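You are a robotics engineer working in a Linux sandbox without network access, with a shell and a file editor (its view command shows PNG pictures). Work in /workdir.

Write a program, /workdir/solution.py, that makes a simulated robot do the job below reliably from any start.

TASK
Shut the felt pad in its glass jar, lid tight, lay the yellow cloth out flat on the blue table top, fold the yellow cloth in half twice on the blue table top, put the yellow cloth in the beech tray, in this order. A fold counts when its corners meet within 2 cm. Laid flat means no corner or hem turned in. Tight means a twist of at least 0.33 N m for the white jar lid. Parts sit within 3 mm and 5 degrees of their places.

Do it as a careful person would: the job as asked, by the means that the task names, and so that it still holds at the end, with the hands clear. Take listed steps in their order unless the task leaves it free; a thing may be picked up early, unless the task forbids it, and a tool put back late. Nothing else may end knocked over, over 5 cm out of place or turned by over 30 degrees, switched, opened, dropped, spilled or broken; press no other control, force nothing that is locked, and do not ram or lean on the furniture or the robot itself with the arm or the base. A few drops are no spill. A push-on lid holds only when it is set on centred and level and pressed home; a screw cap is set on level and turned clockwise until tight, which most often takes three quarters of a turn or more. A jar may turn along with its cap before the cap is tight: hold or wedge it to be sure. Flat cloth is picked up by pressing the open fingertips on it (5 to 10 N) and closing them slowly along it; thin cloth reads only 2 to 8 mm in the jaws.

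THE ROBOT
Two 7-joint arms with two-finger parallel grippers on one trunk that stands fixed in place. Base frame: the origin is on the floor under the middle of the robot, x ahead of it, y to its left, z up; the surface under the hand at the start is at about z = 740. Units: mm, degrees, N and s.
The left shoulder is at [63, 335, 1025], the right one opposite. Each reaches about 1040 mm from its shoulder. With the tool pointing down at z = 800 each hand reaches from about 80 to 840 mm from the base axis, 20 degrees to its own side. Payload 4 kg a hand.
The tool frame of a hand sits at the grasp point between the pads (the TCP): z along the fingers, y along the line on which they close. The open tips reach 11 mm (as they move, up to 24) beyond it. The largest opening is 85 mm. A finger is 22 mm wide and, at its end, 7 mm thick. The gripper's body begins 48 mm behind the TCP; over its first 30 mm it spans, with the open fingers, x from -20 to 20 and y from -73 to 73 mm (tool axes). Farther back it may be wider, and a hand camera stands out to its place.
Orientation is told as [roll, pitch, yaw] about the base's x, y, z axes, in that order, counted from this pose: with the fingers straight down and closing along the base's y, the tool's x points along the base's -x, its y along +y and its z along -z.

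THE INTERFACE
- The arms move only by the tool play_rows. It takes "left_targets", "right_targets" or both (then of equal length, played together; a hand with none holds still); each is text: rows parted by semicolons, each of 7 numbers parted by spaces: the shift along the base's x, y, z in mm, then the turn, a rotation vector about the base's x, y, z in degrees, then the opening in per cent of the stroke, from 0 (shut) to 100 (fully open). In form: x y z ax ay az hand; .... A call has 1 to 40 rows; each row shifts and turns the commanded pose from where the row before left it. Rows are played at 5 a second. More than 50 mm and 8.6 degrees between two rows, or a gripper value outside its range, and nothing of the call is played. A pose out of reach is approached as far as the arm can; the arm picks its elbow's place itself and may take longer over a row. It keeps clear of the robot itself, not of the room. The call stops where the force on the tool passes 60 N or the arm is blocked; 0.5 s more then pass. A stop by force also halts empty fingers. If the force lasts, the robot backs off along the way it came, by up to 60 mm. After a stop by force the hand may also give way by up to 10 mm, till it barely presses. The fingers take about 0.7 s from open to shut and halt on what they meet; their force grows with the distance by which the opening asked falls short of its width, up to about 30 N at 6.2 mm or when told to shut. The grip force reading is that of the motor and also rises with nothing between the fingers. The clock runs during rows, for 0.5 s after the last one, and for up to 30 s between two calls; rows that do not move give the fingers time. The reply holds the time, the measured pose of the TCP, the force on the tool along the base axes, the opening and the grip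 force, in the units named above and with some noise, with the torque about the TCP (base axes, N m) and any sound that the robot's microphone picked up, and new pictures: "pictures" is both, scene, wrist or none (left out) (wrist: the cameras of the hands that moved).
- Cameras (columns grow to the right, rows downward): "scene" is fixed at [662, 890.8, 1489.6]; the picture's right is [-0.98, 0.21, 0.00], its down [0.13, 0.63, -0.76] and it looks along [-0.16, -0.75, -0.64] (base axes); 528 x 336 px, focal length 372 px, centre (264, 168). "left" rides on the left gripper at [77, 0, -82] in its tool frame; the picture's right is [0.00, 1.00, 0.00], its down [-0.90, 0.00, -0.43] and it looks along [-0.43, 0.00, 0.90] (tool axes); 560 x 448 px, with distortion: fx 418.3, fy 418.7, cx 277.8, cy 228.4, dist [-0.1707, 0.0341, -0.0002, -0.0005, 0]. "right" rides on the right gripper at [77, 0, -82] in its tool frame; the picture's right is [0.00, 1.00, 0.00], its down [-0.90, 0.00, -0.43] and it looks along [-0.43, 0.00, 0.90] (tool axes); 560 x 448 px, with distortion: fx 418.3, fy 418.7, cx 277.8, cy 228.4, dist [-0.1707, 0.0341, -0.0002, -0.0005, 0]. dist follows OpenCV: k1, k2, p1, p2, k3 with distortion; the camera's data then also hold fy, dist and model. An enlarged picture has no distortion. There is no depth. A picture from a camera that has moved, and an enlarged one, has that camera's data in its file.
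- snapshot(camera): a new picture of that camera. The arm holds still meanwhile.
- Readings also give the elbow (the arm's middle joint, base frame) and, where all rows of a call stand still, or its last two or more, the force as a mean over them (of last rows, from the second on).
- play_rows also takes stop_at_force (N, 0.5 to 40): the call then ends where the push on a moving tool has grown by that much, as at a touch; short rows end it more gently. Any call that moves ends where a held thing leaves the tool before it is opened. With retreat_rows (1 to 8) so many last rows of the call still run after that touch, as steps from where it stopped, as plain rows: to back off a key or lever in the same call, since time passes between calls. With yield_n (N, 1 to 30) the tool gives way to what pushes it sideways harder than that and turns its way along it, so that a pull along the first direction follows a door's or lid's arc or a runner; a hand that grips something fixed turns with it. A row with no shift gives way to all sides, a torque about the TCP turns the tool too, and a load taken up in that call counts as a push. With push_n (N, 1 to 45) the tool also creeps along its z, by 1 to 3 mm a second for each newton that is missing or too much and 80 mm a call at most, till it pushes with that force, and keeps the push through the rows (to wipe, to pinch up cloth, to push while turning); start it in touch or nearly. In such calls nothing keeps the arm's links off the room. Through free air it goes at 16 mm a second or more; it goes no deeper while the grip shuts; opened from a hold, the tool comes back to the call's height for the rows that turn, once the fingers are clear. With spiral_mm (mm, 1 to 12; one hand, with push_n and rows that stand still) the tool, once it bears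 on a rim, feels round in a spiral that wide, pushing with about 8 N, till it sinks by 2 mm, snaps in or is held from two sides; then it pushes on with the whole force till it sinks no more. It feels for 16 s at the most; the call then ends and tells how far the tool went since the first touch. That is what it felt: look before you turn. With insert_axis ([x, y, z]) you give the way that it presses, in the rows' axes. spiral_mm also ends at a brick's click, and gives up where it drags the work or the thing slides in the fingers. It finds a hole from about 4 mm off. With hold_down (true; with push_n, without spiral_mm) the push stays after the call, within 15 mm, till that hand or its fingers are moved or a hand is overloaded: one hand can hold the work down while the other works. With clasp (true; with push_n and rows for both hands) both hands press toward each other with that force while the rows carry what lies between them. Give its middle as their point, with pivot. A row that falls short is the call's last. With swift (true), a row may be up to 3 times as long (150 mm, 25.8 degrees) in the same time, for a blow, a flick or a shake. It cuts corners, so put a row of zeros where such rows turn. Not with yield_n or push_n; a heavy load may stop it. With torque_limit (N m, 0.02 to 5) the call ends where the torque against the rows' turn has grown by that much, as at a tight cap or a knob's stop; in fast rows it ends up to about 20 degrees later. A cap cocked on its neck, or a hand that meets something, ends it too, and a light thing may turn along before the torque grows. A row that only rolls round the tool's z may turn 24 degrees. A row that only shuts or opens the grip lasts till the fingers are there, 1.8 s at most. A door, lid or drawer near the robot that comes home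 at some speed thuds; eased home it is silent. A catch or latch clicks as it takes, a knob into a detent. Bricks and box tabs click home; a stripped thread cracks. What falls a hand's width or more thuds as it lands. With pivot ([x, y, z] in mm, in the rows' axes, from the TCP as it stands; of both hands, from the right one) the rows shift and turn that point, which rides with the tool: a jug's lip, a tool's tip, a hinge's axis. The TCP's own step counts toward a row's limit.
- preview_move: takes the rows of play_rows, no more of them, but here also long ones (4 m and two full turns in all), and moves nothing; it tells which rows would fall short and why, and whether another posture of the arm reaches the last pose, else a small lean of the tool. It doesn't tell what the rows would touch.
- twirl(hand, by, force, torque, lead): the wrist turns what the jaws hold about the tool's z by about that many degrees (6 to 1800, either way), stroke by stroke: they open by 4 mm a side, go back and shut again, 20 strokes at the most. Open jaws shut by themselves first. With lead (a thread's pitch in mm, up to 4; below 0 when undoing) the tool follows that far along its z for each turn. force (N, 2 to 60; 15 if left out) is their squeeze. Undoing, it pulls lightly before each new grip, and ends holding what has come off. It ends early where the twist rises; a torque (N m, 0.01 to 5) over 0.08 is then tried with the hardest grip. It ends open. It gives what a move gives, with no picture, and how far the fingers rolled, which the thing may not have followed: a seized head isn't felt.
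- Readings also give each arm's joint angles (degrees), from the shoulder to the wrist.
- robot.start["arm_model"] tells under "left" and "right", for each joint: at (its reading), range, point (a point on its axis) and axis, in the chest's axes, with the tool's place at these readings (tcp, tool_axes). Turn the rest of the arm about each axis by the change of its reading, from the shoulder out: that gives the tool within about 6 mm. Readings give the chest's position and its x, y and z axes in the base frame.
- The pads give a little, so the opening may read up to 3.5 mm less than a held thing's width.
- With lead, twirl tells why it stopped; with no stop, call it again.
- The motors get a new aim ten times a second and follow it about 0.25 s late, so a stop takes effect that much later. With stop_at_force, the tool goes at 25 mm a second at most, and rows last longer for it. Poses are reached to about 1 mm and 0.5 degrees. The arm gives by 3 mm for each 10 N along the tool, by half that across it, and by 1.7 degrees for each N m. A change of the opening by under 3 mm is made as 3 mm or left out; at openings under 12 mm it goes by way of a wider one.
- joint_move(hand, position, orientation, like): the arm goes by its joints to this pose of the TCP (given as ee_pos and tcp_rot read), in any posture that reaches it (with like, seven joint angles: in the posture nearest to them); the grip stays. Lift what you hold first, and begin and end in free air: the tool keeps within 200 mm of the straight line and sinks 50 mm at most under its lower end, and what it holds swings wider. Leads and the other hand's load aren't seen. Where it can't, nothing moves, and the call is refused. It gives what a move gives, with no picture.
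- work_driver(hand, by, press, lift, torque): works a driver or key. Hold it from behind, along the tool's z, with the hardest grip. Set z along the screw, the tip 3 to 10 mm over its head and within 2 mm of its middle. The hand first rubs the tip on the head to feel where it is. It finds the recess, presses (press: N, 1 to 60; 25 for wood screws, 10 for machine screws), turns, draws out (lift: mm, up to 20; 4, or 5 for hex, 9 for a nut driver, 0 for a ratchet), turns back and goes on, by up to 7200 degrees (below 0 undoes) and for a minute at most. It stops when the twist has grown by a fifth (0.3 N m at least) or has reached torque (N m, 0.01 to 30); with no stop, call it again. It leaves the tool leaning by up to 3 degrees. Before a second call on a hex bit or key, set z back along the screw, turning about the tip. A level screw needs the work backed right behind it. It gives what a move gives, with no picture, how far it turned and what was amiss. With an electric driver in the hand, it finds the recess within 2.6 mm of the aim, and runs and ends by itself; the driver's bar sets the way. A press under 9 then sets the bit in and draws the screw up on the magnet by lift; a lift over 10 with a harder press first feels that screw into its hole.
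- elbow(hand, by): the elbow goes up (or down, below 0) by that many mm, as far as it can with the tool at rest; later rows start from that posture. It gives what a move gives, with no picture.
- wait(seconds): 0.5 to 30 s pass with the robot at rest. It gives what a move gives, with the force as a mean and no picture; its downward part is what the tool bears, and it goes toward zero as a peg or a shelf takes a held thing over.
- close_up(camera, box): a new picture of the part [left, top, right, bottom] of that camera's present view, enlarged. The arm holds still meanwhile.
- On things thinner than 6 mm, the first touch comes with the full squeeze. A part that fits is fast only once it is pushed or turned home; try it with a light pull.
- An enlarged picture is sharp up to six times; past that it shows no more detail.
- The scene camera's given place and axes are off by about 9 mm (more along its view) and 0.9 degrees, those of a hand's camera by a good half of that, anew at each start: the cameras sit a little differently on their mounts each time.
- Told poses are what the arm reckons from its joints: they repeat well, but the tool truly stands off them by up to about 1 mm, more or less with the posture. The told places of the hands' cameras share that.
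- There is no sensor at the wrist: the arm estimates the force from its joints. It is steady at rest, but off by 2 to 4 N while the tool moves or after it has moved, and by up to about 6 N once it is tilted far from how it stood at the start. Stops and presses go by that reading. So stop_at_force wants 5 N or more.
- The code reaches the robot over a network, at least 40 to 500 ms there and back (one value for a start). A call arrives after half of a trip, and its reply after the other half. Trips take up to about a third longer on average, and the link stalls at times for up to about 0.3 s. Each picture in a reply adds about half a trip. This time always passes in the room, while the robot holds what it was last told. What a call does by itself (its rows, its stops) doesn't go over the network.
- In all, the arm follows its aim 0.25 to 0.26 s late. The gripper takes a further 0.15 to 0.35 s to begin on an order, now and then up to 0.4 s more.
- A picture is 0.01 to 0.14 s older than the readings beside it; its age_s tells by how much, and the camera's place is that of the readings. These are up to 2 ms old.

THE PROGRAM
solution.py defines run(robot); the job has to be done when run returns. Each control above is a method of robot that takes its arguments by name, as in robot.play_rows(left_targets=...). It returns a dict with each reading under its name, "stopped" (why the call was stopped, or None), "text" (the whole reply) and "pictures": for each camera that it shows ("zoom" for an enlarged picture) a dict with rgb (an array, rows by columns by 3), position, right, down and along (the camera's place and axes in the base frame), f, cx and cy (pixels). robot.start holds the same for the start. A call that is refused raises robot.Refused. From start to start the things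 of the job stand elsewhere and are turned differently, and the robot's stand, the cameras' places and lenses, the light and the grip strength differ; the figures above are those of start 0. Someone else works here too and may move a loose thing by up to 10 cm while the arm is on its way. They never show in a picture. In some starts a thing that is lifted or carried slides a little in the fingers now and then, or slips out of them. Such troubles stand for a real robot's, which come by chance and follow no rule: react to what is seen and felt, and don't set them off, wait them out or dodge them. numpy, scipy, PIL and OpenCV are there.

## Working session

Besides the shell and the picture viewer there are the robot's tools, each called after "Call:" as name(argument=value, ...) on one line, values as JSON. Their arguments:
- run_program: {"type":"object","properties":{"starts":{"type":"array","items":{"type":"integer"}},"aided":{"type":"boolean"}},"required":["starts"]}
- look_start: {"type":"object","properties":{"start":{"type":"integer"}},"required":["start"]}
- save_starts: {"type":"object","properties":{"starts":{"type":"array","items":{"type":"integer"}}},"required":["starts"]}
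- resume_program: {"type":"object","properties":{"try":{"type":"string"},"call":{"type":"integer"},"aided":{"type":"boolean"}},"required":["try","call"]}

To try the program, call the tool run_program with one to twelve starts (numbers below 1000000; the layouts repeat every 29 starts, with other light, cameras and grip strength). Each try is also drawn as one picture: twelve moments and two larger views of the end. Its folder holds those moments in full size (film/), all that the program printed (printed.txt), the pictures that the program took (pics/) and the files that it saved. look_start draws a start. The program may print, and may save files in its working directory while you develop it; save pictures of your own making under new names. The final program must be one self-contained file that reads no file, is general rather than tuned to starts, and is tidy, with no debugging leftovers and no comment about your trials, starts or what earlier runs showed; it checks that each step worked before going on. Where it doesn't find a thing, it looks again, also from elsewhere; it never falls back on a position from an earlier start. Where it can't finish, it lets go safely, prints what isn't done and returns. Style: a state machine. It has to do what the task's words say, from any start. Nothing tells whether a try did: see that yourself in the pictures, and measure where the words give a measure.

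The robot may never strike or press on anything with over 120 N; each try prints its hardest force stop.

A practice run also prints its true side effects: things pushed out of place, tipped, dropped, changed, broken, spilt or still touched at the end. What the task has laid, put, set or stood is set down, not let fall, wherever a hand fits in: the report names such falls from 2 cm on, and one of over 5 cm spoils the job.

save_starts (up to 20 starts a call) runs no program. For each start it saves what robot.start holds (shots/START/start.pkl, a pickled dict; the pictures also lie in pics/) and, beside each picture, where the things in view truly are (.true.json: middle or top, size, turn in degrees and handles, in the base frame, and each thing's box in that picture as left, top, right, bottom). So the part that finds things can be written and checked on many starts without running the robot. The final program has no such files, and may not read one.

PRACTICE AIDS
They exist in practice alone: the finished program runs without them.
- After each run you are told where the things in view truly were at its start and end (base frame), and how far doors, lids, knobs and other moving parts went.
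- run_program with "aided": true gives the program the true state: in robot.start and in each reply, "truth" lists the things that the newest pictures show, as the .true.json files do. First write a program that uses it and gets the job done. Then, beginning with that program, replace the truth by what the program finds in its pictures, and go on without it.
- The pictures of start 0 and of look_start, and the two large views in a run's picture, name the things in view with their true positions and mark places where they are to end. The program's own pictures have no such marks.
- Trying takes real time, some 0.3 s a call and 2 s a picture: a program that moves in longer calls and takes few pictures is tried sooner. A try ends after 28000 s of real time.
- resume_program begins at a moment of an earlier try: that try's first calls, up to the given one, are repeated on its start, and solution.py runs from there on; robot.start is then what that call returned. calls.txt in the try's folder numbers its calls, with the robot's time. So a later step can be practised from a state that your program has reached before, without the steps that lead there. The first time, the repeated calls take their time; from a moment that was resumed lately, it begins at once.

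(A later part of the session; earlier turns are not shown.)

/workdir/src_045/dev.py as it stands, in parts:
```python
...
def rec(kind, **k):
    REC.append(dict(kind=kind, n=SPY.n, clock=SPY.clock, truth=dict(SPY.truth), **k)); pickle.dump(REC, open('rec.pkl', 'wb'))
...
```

Call:
run_program(starts=[71,72,73,75,76,77,78,79,81,83,84,85], aided=true)

```text
start 71: the program ran to its end; ended at 1019 s after 464 calls; force stops 0; side effects: none; picture: runs/048_start71/film.png
truly, at the start (base frame, mm): glass jar middle [635.0, 163.0, 770.0], turned 128.0 degrees; felt pad middle [466.0, 315.0, 752.0], turned 66.0 degrees; white jar lid middle [666.0, 364.0, 747.0], turned -101.0 degrees; yellow cloth middle [668.0, -53.0, 764.0], its own corners [[652.0, -51.0, 741.0], [589.0, -158.0, 741.0], [769.0, -97.0, 741.0], [744.0, 54.0, 741.0]], 22% lying open; blue table top top [650.0, -90.0, 740.0], turned 90.0 degrees; cloth tray top [691.0, -307.0, 746.0], turned -100.0 degrees; beech tray middle [691.0, -307.0, 757.0], turned -100.0 degrees
truly, at the end (base frame, mm): glass jar middle [455.0, 377.0, 770.0], turned 54.0 degrees; white jar lid middle [455.0, 377.0, 796.0], turned -106.0 degrees; yellow cloth middle [784.0, -48.0, 745.0], its own corners [[662.0, 1.0, 741.0], [665.0, -46.0, 748.0], [664.0, -51.0, 752.0], [674.0, -65.0, 750.0]], 28% lying open; blue table top top [650.0, -90.0, 740.0], turned 90.0 degrees; cloth tray top [691.0, -307.0, 746.0], turned -100.0 degrees; beech tray middle [691.0, -307.0, 757.0], turned -100.0 degrees

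start 72: the program ran to its end; ended at 885 s after 356 calls; force stops 0; side effects: none; picture: runs/048_start72/film.png
truly, at the start (base frame, mm): glass jar middle [724.0, 261.0, 770.0], turned 117.0 degrees; felt pad middle [502.0, 148.0, 752.0], turned -169.0 degrees; white jar lid middle [620.0, 305.0, 747.0], turned 122.0 degrees; yellow cloth middle [693.0, 32.0, 761.0], its own corners [[663.0, 40.0, 741.0], [612.0, -66.0, 741.0], [771.0, 5.0, 741.0], [724.0, 128.0, 741.0]], 26% lying open; blue table top top [700.0, 10.0, 740.0], turned 90.0 degrees; cloth tray top [737.0, -285.0, 746.0], turned -83.0 degrees
truly, at the end (base frame, mm): glass jar middle [509.0, 470.0, 770.0], turned 33.0 degrees; white jar lid middle [509.0, 470.0, 796.0], turned 95.0 degrees; yellow cloth middle [566.0, 185.0, 742.0], its own corners [[466.0, 19.0, 741.0], [483.0, 369.0, 741.0], [482.0, 352.0, 749.0], [497.0, -2.0, 741.0]], 52% lying open; blue table top top [700.0, 10.0, 740.0], turned 90.0 degrees; cloth tray top [737.0, -285.0, 746.0], turned -83.0 degrees
flatten: the fingers caught no cloth
flatten: the fingers caught no cloth

start 73: the program ran to its end; ended at 967 s after 417 calls; force stops 0; side effects: none; picture: runs/048_start73/film.png
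truly, at the start (base frame, mm): glass jar middle [159.0, 629.0, 770.0], turned 78.0 degrees; felt pad middle [351.0, 616.0, 752.0], turned -75.0 degrees; white jar lid middle [333.0, 722.0, 747.0], turned -162.0 degrees; yellow cloth middle [565.0, 472.0, 767.0], its own corners [[554.0, 461.0, 741.0], [570.0, 348.0, 741.0], [662.0, 471.0, 741.0], [575.0, 584.0, 743.0]], 19% lying open; cloth tray top [827.0, 309.0, 746.0], turned -56.0 degrees
truly, at the end (base frame, mm): glass jar middle [124.0, 658.0, 770.0], turned -8.0 degrees; white jar lid middle [124.0, 658.0, 796.0], turned -124.0 degrees; yellow cloth middle [514.0, 539.0, 742.0], its own corners [[479.0, 761.0, 741.0], [288.0, 550.0, 741.0], [523.0, 285.0, 741.0], [719.0, 505.0, 741.0]], 89% lying open; blue table top top [594.0, 467.0, 740.0], turned 135.0 degrees; cloth tray top [827.0, 309.0, 746.0], turned -56.0 degrees; beech tray middle [827.0, 309.0, 757.0], turned -56.0 degrees

start 75: the program ran to its end; ended at 962 s after 423 calls; force stops 0; side effects: none; picture: runs/048_start75/film.png
truly, at the start (base frame, mm): glass jar middle [546.0, 285.0, 770.0], turned 61.0 degrees; felt pad middle [584.0, 205.0, 752.0], turned -140.0 degrees; white jar lid middle [523.0, 412.0, 747.0], turned 25.0 degrees; yellow cloth middle [585.0, 68.0, 762.0], its own corners [[578.0, 81.0, 741.0], [504.0, 5.0, 741.0], [662.0, 23.0, 741.0], [656.0, 194.0, 741.0]], 22% lying open; blue table top top [650.0, 10.0, 740.0], turned 90.0 degrees; cloth tray top [622.0, -207.0, 746.0], turned -78.0 degrees; beech tray middle [622.0, -207.0, 757.0], turned -78.0 degrees
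truly, at the end (base frame, mm): glass jar middle [451.0, 486.0, 770.0], turned -14.0 degrees; white jar lid middle [451.0, 486.0, 796.0], turned -4.0 degrees; yellow cloth middle [616.0, 179.0, 742.0], its own corners [[446.0, -13.0, 741.0], [735.0, -1.0, 741.0], [753.0, 368.0, 741.0], [439.0, 362.0, 741.0]], 93% lying open; blue table top top [650.0, 10.0, 740.0], turned 90.0 degrees; cloth tray top [622.0, -207.0, 746.0], turned -78.0 degrees; beech tray middle [622.0, -207.0, 757.0], turned -78.0 degrees; red wedge middle [519.0, 785.0, 752.0], turned -90.0 degrees

start 76: the program ran to its end; ended at 979 s after 469 calls; force stops 0; side effects: none; picture: runs/048_start76/film.png
truly, at the start (base frame, mm): glass jar middle [626.0, 198.0, 770.0], turned 30.0 degrees; felt pad middle [692.0, 379.0, 752.0], turned -119.0 degrees; white jar lid middle [562.0, 338.0, 747.0], turned 50.0 degrees; yellow cloth middle [664.0, -5.0, 765.0], its own corners [[647.0, 24.0, 741.0], [545.0, -84.0, 741.0], [741.0, -75.0, 741.0], [822.0, 84.0, 741.0]], 28% lying open; blue table top top [700.0, -40.0, 740.0], turned 90.0 degrees; cloth tray top [672.0, -291.0, 746.0], turned -56.0 degrees; beech tray middle [672.0, -291.0, 757.0], turned -56.0 degrees
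truly, at the end (base frame, mm): glass jar middle [509.0, 418.0, 770.0], turned -43.0 degrees; white jar lid middle [509.0, 418.0, 796.0], turned 59.0 degrees; yellow cloth middle [696.0, 120.0, 741.0], its own corners [[525.0, -74.0, 741.0], [837.0, -64.0, 741.0], [830.0, 307.0, 741.0], [522.0, 303.0, 741.0]], 95% lying open; blue table top top [700.0, -40.0, 740.0], turned 90.0 degrees; cloth tray top [672.0, -291.0, 746.0], turned -56.0 degrees; beech tray middle [672.0, -291.0, 757.0], turned -56.0 degrees; short maple divider middle [415.0, 642.0, 769.0], turned -90.0 degrees; short maple divider middle [415.0, 672.0, 769.0], turned -90.0 degrees; short maple divider middle [415.0, 702.0, 769.0], turned -90.0 degrees; short maple divider middle [415.0, 732.0, 769.0], turned -90.0 degrees
flatten: the fingers caught no cloth
flatten: the fingers caught no cloth

start 77: the program ran to its end; ended at 965 s after 523 calls; force stops 0; side effects: none; picture: runs/048_start77/film.png
truly, at the start (base frame, mm): glass jar middle [512.0, 301.0, 770.0], turned -129.0 degrees; felt pad middle [362.0, 278.0, 752.0], turned -149.0 degrees; white jar lid middle [372.0, 354.0, 747.0], turned -73.0 degrees; yellow cloth middle [468.0, 33.0, 762.0], its own corners [[456.0, 57.0, 741.0], [386.0, -50.0, 741.0], [558.0, -9.0, 742.0], [563.0, 110.0, 741.0]], 21% lying open; blue table top top [500.0, -40.0, 740.0], turned 90.0 degrees; cloth tray top [480.0, -266.0, 746.0], turned -74.0 degrees; beech tray middle [480.0, -266.0, 757.0], turned -74.0 degrees
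truly, at the end (base frame, mm): glass jar middle [305.0, 420.0, 770.0], turned 150.0 degrees; yellow cloth middle [471.0, 96.0, 742.0], its own corners [[293.0, -90.0, 741.0], [608.0, -92.0, 741.0], [613.0, 282.0, 741.0], [296.0, 285.0, 741.0]], 96% lying open; blue table top top [500.0, -40.0, 740.0], turned 90.0 degrees; cloth tray top [480.0, -266.0, 746.0], turned -74.0 degrees; beech tray middle [480.0, -266.0, 757.0], turned -74.0 degrees; short maple divider middle [215.0, 642.0, 769.0], turned -90.0 degrees; short maple divider middle [215.0, 672.0, 769.0], turned -90.0 degrees
pad: the pad can't be gripped where it is

start 78: the program ran to its end; ended at 867 s after 414 calls; force stops 0; side effects: none; picture: runs/048_start78/film.png
truly, at the start (base frame, mm): glass jar middle [584.0, 212.0, 770.0], turned 70.0 degrees; felt pad middle [395.0, 94.0, 752.0], turned -66.0 degrees; white jar lid middle [436.0, 321.0, 747.0], turned 2.0 degrees; yellow cloth middle [572.0, 6.0, 762.0], its own corners [[545.0, 24.0, 741.0], [480.0, -81.0, 741.0], [653.0, -26.0, 742.0], [663.0, 129.0, 767.0]], 22% lying open; blue table top top [500.0, -40.0, 740.0], turned 90.0 degrees; cloth tray top [566.0, -329.0, 746.0], turned -93.0 degrees; beech tray middle [566.0, -329.0, 757.0], turned -93.0 degrees
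truly, at the end (base frame, mm): glass jar middle [693.0, 424.0, 770.0], turned 120.0 degrees; white jar lid middle [693.0, 424.0, 796.0], turned 120.0 degrees; yellow cloth middle [443.0, 71.0, 742.0], its own corners [[355.0, 253.0, 741.0], [362.0, 239.0, 767.0], [378.0, -123.0, 743.0], [367.0, -117.0, 741.0]], 52% lying open; blue table top top [500.0, -40.0, 740.0], turned 90.0 degrees; cloth tray top [566.0, -329.0, 746.0], turned -93.0 degrees; beech tray middle [566.0, -329.0, 757.0], turned -93.0 degrees

start 79: the program ran to its end; ended at 1016 s after 404 calls; force stops 0; side effects: none; picture: runs/048_start79/film.png
truly, at the start (base frame, mm): glass jar middle [657.0, 199.0, 770.0], turned -136.0 degrees; felt pad middle [553.0, 244.0, 752.0], turned 88.0 degrees; white jar lid middle [471.0, 296.0, 747.0], turned -38.0 degrees; yellow cloth middle [478.0, -6.0, 764.0], its own corners [[459.0, -1.0, 741.0], [409.0, -119.0, 741.0], [559.0, -28.0, 758.0], [570.0, 98.0, 741.0]], 21% lying open; blue table top top [500.0, -40.0, 740.0], turned 90.0 degrees; cloth tray top [511.0, -319.0, 746.0], turned -99.0 degrees; beech tray middle [511.0, -319.0, 757.0], turned -99.0 degrees
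truly, at the end (base frame, mm): glass jar middle [681.0, 429.0, 770.0], turned -71.0 degrees; white jar lid middle [681.0, 429.0, 796.0], turned 131.0 degrees; yellow cloth middle [575.0, -55.0, 744.0], its own corners [[478.0, 14.0, 747.0], [480.0, 17.0, 741.0], [511.0, 58.0, 741.0], [479.0, 18.0, 747.0]], 28% lying open; blue table top top [500.0, -40.0, 740.0], turned 90.0 degrees; cloth tray top [511.0, -319.0, 746.0], turned -99.0 degrees; beech tray middle [511.0, -319.0, 757.0], turned -99.0 degrees

start 81: the program ran to its end; ended at 863 s after 422 calls; force stops 0; side effects: none; picture: runs/048_start81/film.png
truly, at the start (base frame, mm): glass jar middle [528.0, 192.0, 770.0], turned -171.0 degrees; felt pad middle [667.0, 165.0, 752.0], turned -179.0 degrees; white jar lid middle [649.0, 319.0, 747.0], turned -160.0 degrees; yellow cloth middle [638.0, -52.0, 763.0], its own corners [[626.0, -53.0, 741.0], [565.0, -149.0, 741.0], [737.0, -139.0, 741.0], [740.0, 63.0, 741.0]], 24% lying open; blue table top top [650.0, -90.0, 740.0], turned 90.0 degrees; cloth tray top [623.0, -310.0, 746.0], turned -104.0 degrees; beech tray middle [623.0, -310.0, 757.0], turned -104.0 degrees
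truly, at the end (base frame, mm): glass jar middle [458.0, 378.0, 770.0], turned 117.0 degrees; white jar lid middle [458.0, 378.0, 796.0], turned -154.0 degrees; yellow cloth middle [569.0, 86.0, 742.0], its own corners [[504.0, -104.0, 743.0], [473.0, -99.0, 741.0], [477.0, 277.0, 751.0], [505.0, 274.0, 747.0]], 55% lying open; blue table top top [650.0, -90.0, 740.0], turned 90.0 degrees; cloth tray top [623.0, -310.0, 746.0], turned -104.0 degrees; beech tray middle [623.0, -310.0, 757.0], turned -104.0 degrees

start 83: the program ran to its end; ended at 983 s after 462 calls; force stops 0; side effects: none; picture: runs/048_start83/film.png
truly, at the start (base frame, mm): glass jar middle [502.0, 249.0, 770.0], turned 66.0 degrees; felt pad middle [769.0, 145.0, 752.0], turned 118.0 degrees; white jar lid middle [513.0, 352.0, 747.0], turned 101.0 degrees; yellow cloth middle [663.0, 54.0, 765.0], its own corners [[645.0, 51.0, 741.0], [613.0, -58.0, 741.0], [743.0, 5.0, 741.0], [687.0, 207.0, 741.0]], 20% lying open; blue table top top [600.0, -40.0, 740.0], turned 90.0 degrees; cloth tray top [613.0, -296.0, 746.0], turned -124.0 degrees; beech tray middle [613.0, -296.0, 757.0], turned -124.0 degrees
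truly, at the end (base frame, mm): glass jar middle [406.0, 419.0, 770.0], turned -30.0 degrees; white jar lid middle [406.0, 419.0, 796.0], turned 50.0 degrees; yellow cloth middle [589.0, 116.0, 742.0], its own corners [[420.0, -69.0, 741.0], [730.0, -72.0, 741.0], [727.0, 305.0, 741.0], [412.0, 304.0, 741.0]], 95% lying open; blue table top top [600.0, -40.0, 740.0], turned 90.0 degrees; cloth tray top [613.0, -296.0, 746.0], turned -124.0 degrees; beech tray middle [613.0, -296.0, 757.0], turned -124.0 degrees

start 84: the program ran to its end; ended at 873 s after 425 calls; force stops 0; side effects: none; picture: runs/048_start84/film.png
truly, at the start (base frame, mm): glass jar middle [566.0, 164.0, 770.0], turned -117.0 degrees; felt pad middle [640.0, 314.0, 752.0], turned -115.0 degrees; white jar lid middle [479.0, 311.0, 747.0], turned -100.0 degrees; yellow cloth middle [695.0, 1.0, 762.0], its own corners [[678.0, 10.0, 741.0], [589.0, -84.0, 741.0], [787.0, -66.0, 741.0], [830.0, 84.0, 741.0]], 29% lying open; blue table top top [650.0, -90.0, 740.0], turned 90.0 degrees; cloth tray top [679.0, -391.0, 746.0], turned -110.0 degrees; beech tray middle [679.0, -391.0, 757.0], turned -110.0 degrees
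truly, at the end (base frame, mm): glass jar middle [453.0, 372.0, 770.0], turned 162.0 degrees; white jar lid middle [453.0, 372.0, 796.0], turned -101.0 degrees; yellow cloth middle [573.0, 42.0, 742.0], its own corners [[506.0, 223.0, 744.0], [502.0, -134.0, 743.0], [469.0, -136.0, 743.0], [472.0, 216.0, 752.0]], 54% lying open; blue table top top [650.0, -90.0, 740.0], turned 90.0 degrees; cloth tray top [679.0, -391.0, 746.0], turned -110.0 degrees; beech tray middle [679.0, -391.0, 757.0], turned -110.0 degrees
flatten: stopped in row 5 (left hand): the arm was blocked (hand on the other arm); the commanded pose is now the measured one

start 85: the program ran to its end; ended at 1022 s after 478 calls; force stops 0; side effects: none; picture: runs/048_start85/film.png
truly, at the start (base frame, mm): glass jar middle [655.0, 200.0, 770.0], turned 64.0 degrees; felt pad middle [620.0, 292.0, 752.0], turned -49.0 degrees; white jar lid middle [491.0, 396.0, 747.0], turned -75.0 degrees; yellow cloth middle [616.0, -37.0, 759.0], its own corners [[603.0, -42.0, 741.0], [528.0, -121.0, 741.0], [728.0, -77.0, 741.0], [685.0, 60.0, 741.0]], 24% lying open; cloth tray top [626.0, -374.0, 746.0], turned -78.0 degrees
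truly, at the end (base frame, mm): glass jar middle [760.0, 429.0, 770.0], turned 48.0 degrees; white jar lid middle [760.0, 429.0, 796.0], turned -10.0 degrees; yellow cloth middle [519.0, 80.0, 742.0], its own corners [[436.0, 263.0, 743.0], [441.0, 277.0, 741.0], [424.0, -98.0, 755.0], [455.0, -114.0, 741.0]], 53% lying open; blue table top top [600.0, -40.0, 740.0], turned 90.0 degrees; cloth tray top [626.0, -374.0, 746.0], turned -78.0 degrees; beech tray middle [626.0, -374.0, 757.0], turned -78.0 degrees
```

```bash
cd /workdir; python tools/t58.py 048; python tools/sum.py 048 | sed -E 's/<(search|pad|lid|tighte|park) [0-9]+> //g' | cut -c1-620
```

```text
('held', 'ok', 'o12a90', 'firm') {'under': 2, 'ok': 15}
('held', 'ok', 'o12a90', 'weak') {'ok': 16, 'under': 2}
('held', 'ok', 'o14p0', 'firm') {'ok': 22, 'under': 5, 'up': 1}
('held', 'ok', 'o14p0', 'weak') {'under': 1, 'ok': 13}
('held', 'ok', 'o14p36', 'firm') {'ok': 28}
('held', 'ok', 'o14p36', 'weak') {'ok': 28, 'up': 1}
('held', 'ok', 'o7p36', 'firm') {'ok': 17, 'under': 3}
('held', 'ok', 'o7p36', 'weak') {'ok': 17, 'under': 2}
('held', 'under', 'o12a90', 'firm') {'ok': 1}
('held', 'under', 'o14p0', 'firm') {'up': 1, 'under': 1}
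('held', 'under', 'o14p36', 'firm') {'under': 1}
('held', 'under', 'o7p36', 'firm') {'under': 1}
('held', 'under', 'o7p36', 'weak') {'under': 2}
('trail', 'ok', 'drag') {'ok': 25, 'under': 15}
('trail', 'ok', 'over') {'ok': 45, 'under': 1, 'up': 2}
('trail', 'under', 'drag') {'ok': 12, 'under': 66}
('trail', 'under', 'over') {'ok': 9, 'under': 1}
('trail', 'up', 'drag') {'ok': 2, 'up': 2}
shares with 4 ok o14p36 [np.float64(0.81), np.float64(0.98), np.float64(0.99), np.float64(1.0), np.float64(1.0), np.float64(1.0), np.float64(1.01), np.float64(1.01), np.float64(1.02)]
shares with 4 ok o14p0 [np.float64(0.8), np.float64(0.94), np.float64(0.98), np.float64(0.98), np.float64(1.01), np.float64(1.02), np.float64(1.02)]
shares with 4 ok o7p36 [np.float64(1.0), np.float64(1.0), np.float64(1.01), np.float64(1.01), np.float64(1.02), np.float64(1.02), np.float64(1.02)]
shares with 4 ok o12a90 [np.float64(0.81), np.float64(0.9), np.float64(0.99), np.float64(1.0), np.float64(1.0), np.float64(1.01), np.float64(1.01)]
048 71 <flatte 253> 0.21 [185S t29 w90] >268 0.51 [288S t49 w-90] >327 0.96 [332S t-10 w90] >344 0.99 [351S t-1 w-90] >351 1.00 [345S t-2 w90] >348 0.94 [240S t2 w90] >246 LOST 0.86 [326S t84 w-90] >334 1.02F [318S t-1 w90] >325 0.94 [333S t4 w-90] >336 0.99 [329S t-3 w90] >338 0.93 [327S t4 w-90] >334 1.02F [FOLD 333 t-0 w90] <second 921> 0.51(est 3 true 6,8) [FOLD 165 t45 w45] <tug 986> 0.27(est 22 true max 66) [STOW right 2] <stow 1019>
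048 72 <flatte 259> 0.26 [161S t34 w-90] !flatten: the fingers caught no cloth! 0.26 [126 t81 w90] 0.61 [294S t-8 w-90] >347 0.94 [323S t3 w-180] LOST >353 0.38 [242S t-15 w90] >257 0.96 [352S t3 w-90] >360 1.00 [295S t1 w90] !flatten: the fingers caught no cloth! 1.00 [329S t89 w-90] LOST >360 0.37 [304S t70 w-90] >363 0.77 [298S t-16 w90] >307 0.97 [FOLD 331 t-1 w90] <second 878> 0.52(est 49 true 19,37) <flatte 884>
048 73 <flatte 239> 0.19 [96S t8 w0] >236 0.48 [261 t5 w0] 0.44 [266 t8 w0] 0.42 [233S t45 w-180] >276 0.90 [337S t-101 w-180] >348 1.00 [331S t1 w0] >340 1.01 [264S t-4 w-180] >270 0.81 [0 t89 w0] 0.54 [140 t-50 w-180] 0.56 [269 t-90 w0] 0.87 [272S t3 w-180] >282 0.83 [292 t-4 w0] 0.90 [294 t0 w0]
048 75 <flatte 248> 0.22 [152S t13 w90] >231 0.65 [278 t-12 w-90] 0.75 [328S t88 w90] >340 0.82 [352S t-1 w-90] >356 1.01F [257S t-0 w90] >265 1.01F [351S t0 w-90] >357 1.02F [344S t-0 w90] >348 1.00 [354S t-0 w-90] >357 0.98 [346S t-3 w90] >352 0.93 [259S t5 w-90] >265 0.90 [313S t-6 w90] >336 0.86 [261S t7 w-90] >265
048 76 <flatte 241> 0.28 [203S t64 w90] >342 0.46 [326S t33 w-90] >343 0.99F [321S t-1 w90] >332 1.00F [258S t3 w-90] >265 0.81 [336S t-1 w90] !flatten: the fingers caught no cloth! 0.81 [341S t1 w90] !flatten: the fingers caught no cloth! 0.80 [250S t2 w90] >264 1.01F [350S t1 w-90] >356 0.98 [259S t-3 w90] >268 1.00F [350S t5 w-90] >356 1.00F [314S t1 w90] >315 0.92 [354S t1 w-90] >356 0.96 [357S t-0 w-90] >358 0.95 [357S t-1 w-90] >357
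048 77 !pad: the pad can't be gripped where it is! <flatte 258> 0.21 [135S t67 w90] >191 0.66 [328S t2 w-90] >358 0.99 [340S t-1 w90] >353 1.00F [355S t1 w-90] >358 0.94 [256S t-1 w-90] >262 LOST 0.96 [353S t-1 w-90] >356 0.99xxxxxxxxxxxxxxxx [259S t-1 w-90] >266 0.96 [352S t-0 w-90] >355 0.96 [259S t-0 w-90] >265 0.96 [354S t0 w-90] >358 0.96 [356S t-1 w-90] >358 0.95 [350S t-2 w-90] >356 0.95 [351S t-1 w-90] >356 0.95 [255S t-2 w-90] >265
048 78 <flatte 249> 0.23 [133S t61 w90] >180 0.54 [276 t97 w90] 0.72 [328S t20 w-90] >338 0.96 SW1 0.95 [242S t2 w-90] >251 0.95 SW1 0.95 [334S t2 w-90] >335 0.95 SW2x 0.96 [333S t-88 w90] >340 0.95 [334S t-95 w90] >336 1.00 SW2x 1.01 [260S t-91 w90] >264 LOST 1.00 [FOLD 352 t1 w90] <second 853> 0.51(est 6 true 13,30)xxxxxxxx <flatte 864>
048 79 <flatte 291> 0.21 [139S t43 w90] >178 0.60 [134 t100 w90] 0.62 [293 t86 w90] 0.86 [314S t-1 w-90] >321 0.91 [239S t88 w90] >251 1.00F [236S t2 w-90] >233 0.99F [325S t1 w90] >336 1.01F [322S t-0 w-90] >332 1.02 [335S t-1 w90] >337 1.02F [FOLD 334 t0 w90] <second 901> 0.50(est 3 true 3,5) [FOLD 165 t-1 w0] <tug 974> 0.27(est 13 true max 52) [STOW left 5] <stow 1016>
048 81 <flatte 240> 0.23 [118S t18 w90] >148 0.60 [315S t83 w90] >331 1.01F [346S t1 w-90] >353 0.94 [352S t0 w-90] >359 1.02F [338S t-1 w90] >337 0.91 [260S t-1 w-90] >265 0.95 [354S t-0 w-90] >358 0.94 [351S t-3 w-90] >357 0.95 [355S t-0 w-90] >358 0.94 [350S t0 w-90] >356 0.96 [358S t1 w-90] >359 0.96 [FOLD 355 t-1 w90] <second 857> 0.55(est 45 true 28,31) <flatte 862>
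048 83 <flatte 289> 0.20 [124S t41 w90] >164 0.43 [150 t102 w90] 0.59 [318S t-12 w-90] >335 1.02F [327S t1 w90] >341 1.01F [334S t1 w-90] >339 1.01 [355S t-91 w90] >351 0.93 [353S t-1 w-90] >358 1.01F [346S t-1 w90] >356 0.98 [346S t-5 w-90] >360 0.95 [357S t0 w-90] >360 0.94 [353S t0 w-90] >356 0.95 [356S t0 w-90] >358 0.96 [357S t0 w-90] >358
048 84 <flatte 227> 0.28 [102S t10 w90] !flatten: stopped in row 5 (left hand): the arm was blocked (! 0.21 [140S t10 w90] >185 0.28 [165S t7 w-90] >314 0.58 [276 t60 w90] 0.71 [325S t-88 w90] >322 0.95 [320S t0 w-90] >333 0.95 [337S t0 w-90] >337 0.94 [242S t0 w-90] >251 LOST 0.90 [333S t-1 w-90] >335 0.96 [335S t1 w-90] >338 0.96 [334S t-0 w-90] >336 0.96 [334S t-1 w-90] >334 0.96 [FOLD 336 t-0 w90] <second 868> 0.55(est 50 true 33,36) <flatte 873>
048 85 <flatte 233> 0.24 [138S t-47 w-180] >266 0.42 [280S t47 w90] >360 0.70 [235S t-75 w-90] >243 0.95 [315S t2 w90] >339 1.00F [322S t-0 w-90] >329 0.95 [337S t0 w-90] >336 0.95 [335S t-0 w-90] >336 0.95 [336S t-0 w-90] >338 0.96 [337S t-0 w-90] >337 0.95 [234S t1 w-90] >238 0.88 [304 t-92 w90] 0.92 [262S t3 w-90] >265 0.81 [339S t3 w90] >350 0.97 [FOLD 353 t-1 w90] <second 1007> 0.52(est 35 true 15,38)xxxxxxxx <flatte 1018>
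```

```bash
cd /workdir && for r in 048_start71 048_start79; do sed -n '/STATE second_fold/,/STATE stow/p' runs/$r/log.txt | grep -E "LOOK|PLAN|now|follow|pinch<" | cut -c1-215; done; python - <<'EOF'
import pickle, cv2, numpy as np, glob
rows=[]
for run in ('048_start71','048_start79'):
    ims=[cv2.imread(f) for f in sorted(glob.glob(f'/workdir/runs/{run}/my_*_f2.png'))]
    R=[r for r in pickle.load(open(f'/workdir/runs/{run}/rec.pkl','rb')) if r['kind']=='look'][-2:]
    z=np.vstack([cv2.resize(r['zoom']['rgb'][:,:,::-1],(560,448)) for r in R]); rows.append(np.hstack(ims+[z]))
im=np.hstack(rows); im=np.clip(255*(im/255.)**0.7,0,255).astype(np.uint8)
cv2.imwrite('/workdir/out/m.png',cv2.resize(np.vstack([im[:,:2240],im[:,2240:]]),None,fx=0.75,fy=0.75,interpolation=cv2.INTER_AREA))
EOF
```

```text
  LOOK share 0.509 whole True flat False sides [356. 187. 358. 188.] miss 3 TRUE open 0.52 top 746.0 q [[497, -99, 741], [495, 255, 741], [493, 262, 743], [493, -94, 741]] sides [354, 7, 356, 6] diag 361,349
  PLAN fold True span 165->0.0 cost 120 turn 45 way 45 edge [-164  -20] l[-164   17] cl-0 tilt0 r[-165 -147] cl-0 tilt24
[429] 946.0s 8r pinch<lay_down {'push_n': 8.0} |l [673.4  87.5 765.9] h-0 l[0 0] F[ 2.4 -2.   8. ] Mz-0.05 gap 12.4/4
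[430] 948.7s 7r pinch<lay_down  |l [671.2  87.8 765.8] h-0 l[0 0] F[ 0.6 -2.2  2. ] Mz-0.03 gap 3.2/29
[431] 950.9s 7r pinch<lay_down  |l [670.7  88.3 814.1] h-0 l[0 0] F[ 1.1 -1.3 -0.2] Mz-0.11 gap 3.2/30 |r [507.3  88.5 775. ] h0 l[24  0] F[0.8 0.6 2.5] Mz-0.02 gap 59.9/0
[432] 963.2s 6r pinch<lay_down  |r [507.7  89.  775.2] h-0 l[24  0] F[0.4 0.4 2.3] Mz0.05 gap 4.0/11
[433] 966.2s 11r follow<lay_down  |l [608.8  77.7 988.6] h45 l[0 0] F[ 1.3 -1.5 -0.6] Mz0.07 gap 3.2/30 |r [490.8 -39.8 989.9] h45 l[17 17] F[ 1.6  2.1 -1. ] Mz0.07 gap 4.0/11
[434] 968.9s 6r follow<lay_down  |l [564.8 267.7 986.8] h45 l[0 0] F[ 1.8 -1.5 -0.2] Mz-0.06 gap 3.2/30 |r [448.8 151.5 990.4] h45 l[17 17] F[ 2.   1.4 -0.2] Mz0.13 gap 4.0/10
   now hung open 0.09 top 991.0 q [[458, 157, 778], [429, 156, 818], [423, 157, 821], [441, 154, 817]] sides [49, 6, 18, 42] diag 55,12
[438] 974.9s 11r follow<lay_down  |l [669.9 163.4 907.7] h45 l[0 0] F[ 3.4 -2.5 -0.4] Mz-0.06 gap 3.2/30 |r [553.1  46.9 908.3] h45 l[17 17] F[ 0.8  0.1 -0.2] Mz0.24 gap 4.0/10
   now grazed open 0.12 top 910.0 q [[510, 101, 741], [522, 54, 742], [521, 55, 743], [540, 35, 746]] sides [48, 1, 27, 72] diag 47,26
[441] 977.7s 7r follow<lay_down  |l [779.7  53.7 796.4] h45 l[ 17 -17] F[ 2.  -1.3  1.7] Mz0.01 gap 3.2/30 |r [673.1 -65.7 800.9] h45 l[9 8] F[0.  0.7 1.4] Mz0.08 gap 4.0/11
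   now glide open 0.24 top 796.0 q [[565, 59, 741], [569, 11, 741], [563, 14, 742], [580, -6, 743]] sides [48, 6, 26, 66] diag 45,20
[444] 980.0s 4r follow<lay_down  |l [794.6  38.1 774.7] h45 l[ 17 -17] F[ 2.5 -0.9  6.7] Mz-0.11 gap 3.6/30 |r [687.9 -79.4 775.3] h45 l[9 9] F[-0.9  1.2  7. ] Mz0.17 gap 4.0/11
  LOOK share 0.272 whole True flat False sides [177. 172. 210. 184.] miss 22 TRUE open 0.28 top 769.0 q [[574, 52, 741], [577, 5, 741], [573, 4, 742], [588, -12, 742]] sides [47, 4, 21, 65] diag 48,20
[458] 1006.8s 8r pinch<tow {'push_n': 8.0} |r [757.2 -34.  768.3] h-133 l[-2 23] F[ 4.2 -2.2  8.7] Mz0.36 gap 15.1/5
[459] 1009.4s 7r pinch<tow  |r [755.8 -33.  768.2] h-133 l[-2 23] F[ 3.9 -1.8  4.1] Mz0.2 gap 13.1/28
[460] 1012.0s 7r follow<tow  |r [809.5 -90.1 788. ] h-133 l[16 18] F[0.5 0.9 0.1] Mz0.27 gap 9.2/26
[461] 1013.2s 2r follow<tow  |r [818.6 -97.6 773.1] h-133 l[16 18] F[0.6 1.4 3.9] Mz0.25 gap 9.2/26
  LOOK share 0.504 whole True flat False sides [353. 186. 357. 187.] miss 3 TRUE open 0.52 top 746.0 q [[404, 320, 746], [403, -33, 743], [405, -37, 741], [403, 322, 744]] sides [353, 4, 359, 3] diag 357,355
  PLAN fold True span 165->0.0 cost 61 turn -1 way 0 edge [-185   62] l[-188   75] cl1 tilt0 r[-187  -89] cl1 tilt8
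[369] 929.2s 8r pinch<lay_down {'push_n': 8.0} |l [579.5 147.  766.6] h1 l[0 0] F[-1.1 -2.1  7.8] Mz-0.09 gap 13.2/2
[370] 936.3s 7r pinch<lay_down  |l [578.1 146.9 767.8] h1 l[0 0] F[-0.4 -2.9  0.9] Mz-0.15 gap 4.5/5
[371] 938.6s 7r pinch<lay_down  |l [577.7 147.4 818.3] h1 l[0 0] F[-0.8 -2.8  0.9] Mz-0.25 gap 4.5/5 |r [420.8 145.6 773.3] h-179 l[8 1] F[-0.4 -0.9  1.5] Mz-0.04 gap 60.0/0
[372] 946.9s 6r pinch<lay_down  |r [421.1 145.5 773.7] h-179 l[8 0] F[-0.1 -1.   1.8] Mz-0.06 gap 8.5/20
[373] 950.4s 9r follow<lay_down  |l [476.1  12.1 985.8] h1 l[0 0] F[-0.8 -2.5  0.3] Mz0.02 gap 4.5/5 |r [317.3  12.  987.4] h-180 l[12  0] F[0.  0.1 0.5] Mz-0.05 gap 4.0/9
[374] 954.0s 10r follow<lay_down  |l [641.9 317.6 986.8] h0 l[12  0] F[ 1.  -2.1  0.5] Mz0.09 gap 4.5/6 |r [488.8 308.4 987.7] h-180 l[12 24] F[ 0.7 -1.2 -1.5] Mz-0.1 gap 4.0/9
   now hung open 0.06 top 983.0 q [[464, 330, 818], [476, 320, 806], [494, 316, 775], [464, 332, 813]] sides [19, 36, 50, 5] diag 54,18
[378] 960.8s 11r follow<lay_down  |l [642.8 176.2 905.7] h-0 l[ 12 -12] F[ 0.7 -4.5  2.7] Mz0.1 gap 4.5/5 |r [481.7 169.2 908.3] h-180 l[24  0] F[0.3 0.2 0.5] Mz0.01 gap 4.0/9
   now grazed open 0.11 top 905.0 q [[460, 197, 743], [465, 187, 741], [489, 238, 741], [461, 198, 741]] sides [11, 56, 48, 2] diag 50,11
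[381] 964.4s 7r follow<lay_down  |l [642.7   6.2 797.5] h0 l[12  0] F[-1.1 -4.1  1. ] Mz0.05 gap 4.5/5 |r [483.7   5.9 801.5] h-180 l[24  0] F[ 0.7 -1.9 -0.1] Mz0.08 gap 4.0/9
   now glide open 0.25 top 798.0 q [[461, 140, 747], [464, 134, 741], [494, 178, 741], [462, 142, 746]] sides [9, 53, 48, 2] diag 50,9
[384] 967.9s 4r follow<lay_down  |l [642.5 -12.5 771.1] h0 l[12  0] F[-1.5 -1.9  1.9] Mz0.06 gap 3.5/23 |r [484.8 -11.5 775.5] h180 l[24  0] F[-1.8 -0.1  9.7] Mz0.07 gap 4.0/9
  LOOK share 0.270 whole True flat False sides [179. 198. 181. 184.] miss 13 TRUE open 0.28 top 760.0 q [[460, 124, 747], [463, 120, 741], [493, 163, 741], [461, 126, 746]] sides [7, 52, 49, 2] diag 51,8
[398] 1002.8s 8r pinch<tow {'push_n': 8.0} |l [566.5 -24.3 767.1] h-174 l[-1 18] F[ 0.2 -2.1  8.3] Mz-0.07 gap 12.8/18
[399] 1005.9s 7r pinch<tow  |l [565.3 -22.5 768.8] h-174 l[-2 18] F[-1.  -0.6  5.9] Mz-0.1 gap 10.8/20
[400] 1008.5s 7r follow<tow  |l [ 574.1 -103.3  786.9] h-175 l[0 0] F[-2.9 -2.1  0.8] Mz-0.02 gap 9.5/17
[401] 1009.8s 2r follow<tow  |l [ 575.5 -114.9  774. ] h-174 l[0 0] F[-0.5 -1.8  5.8] Mz0.12 gap 10.0/18
```

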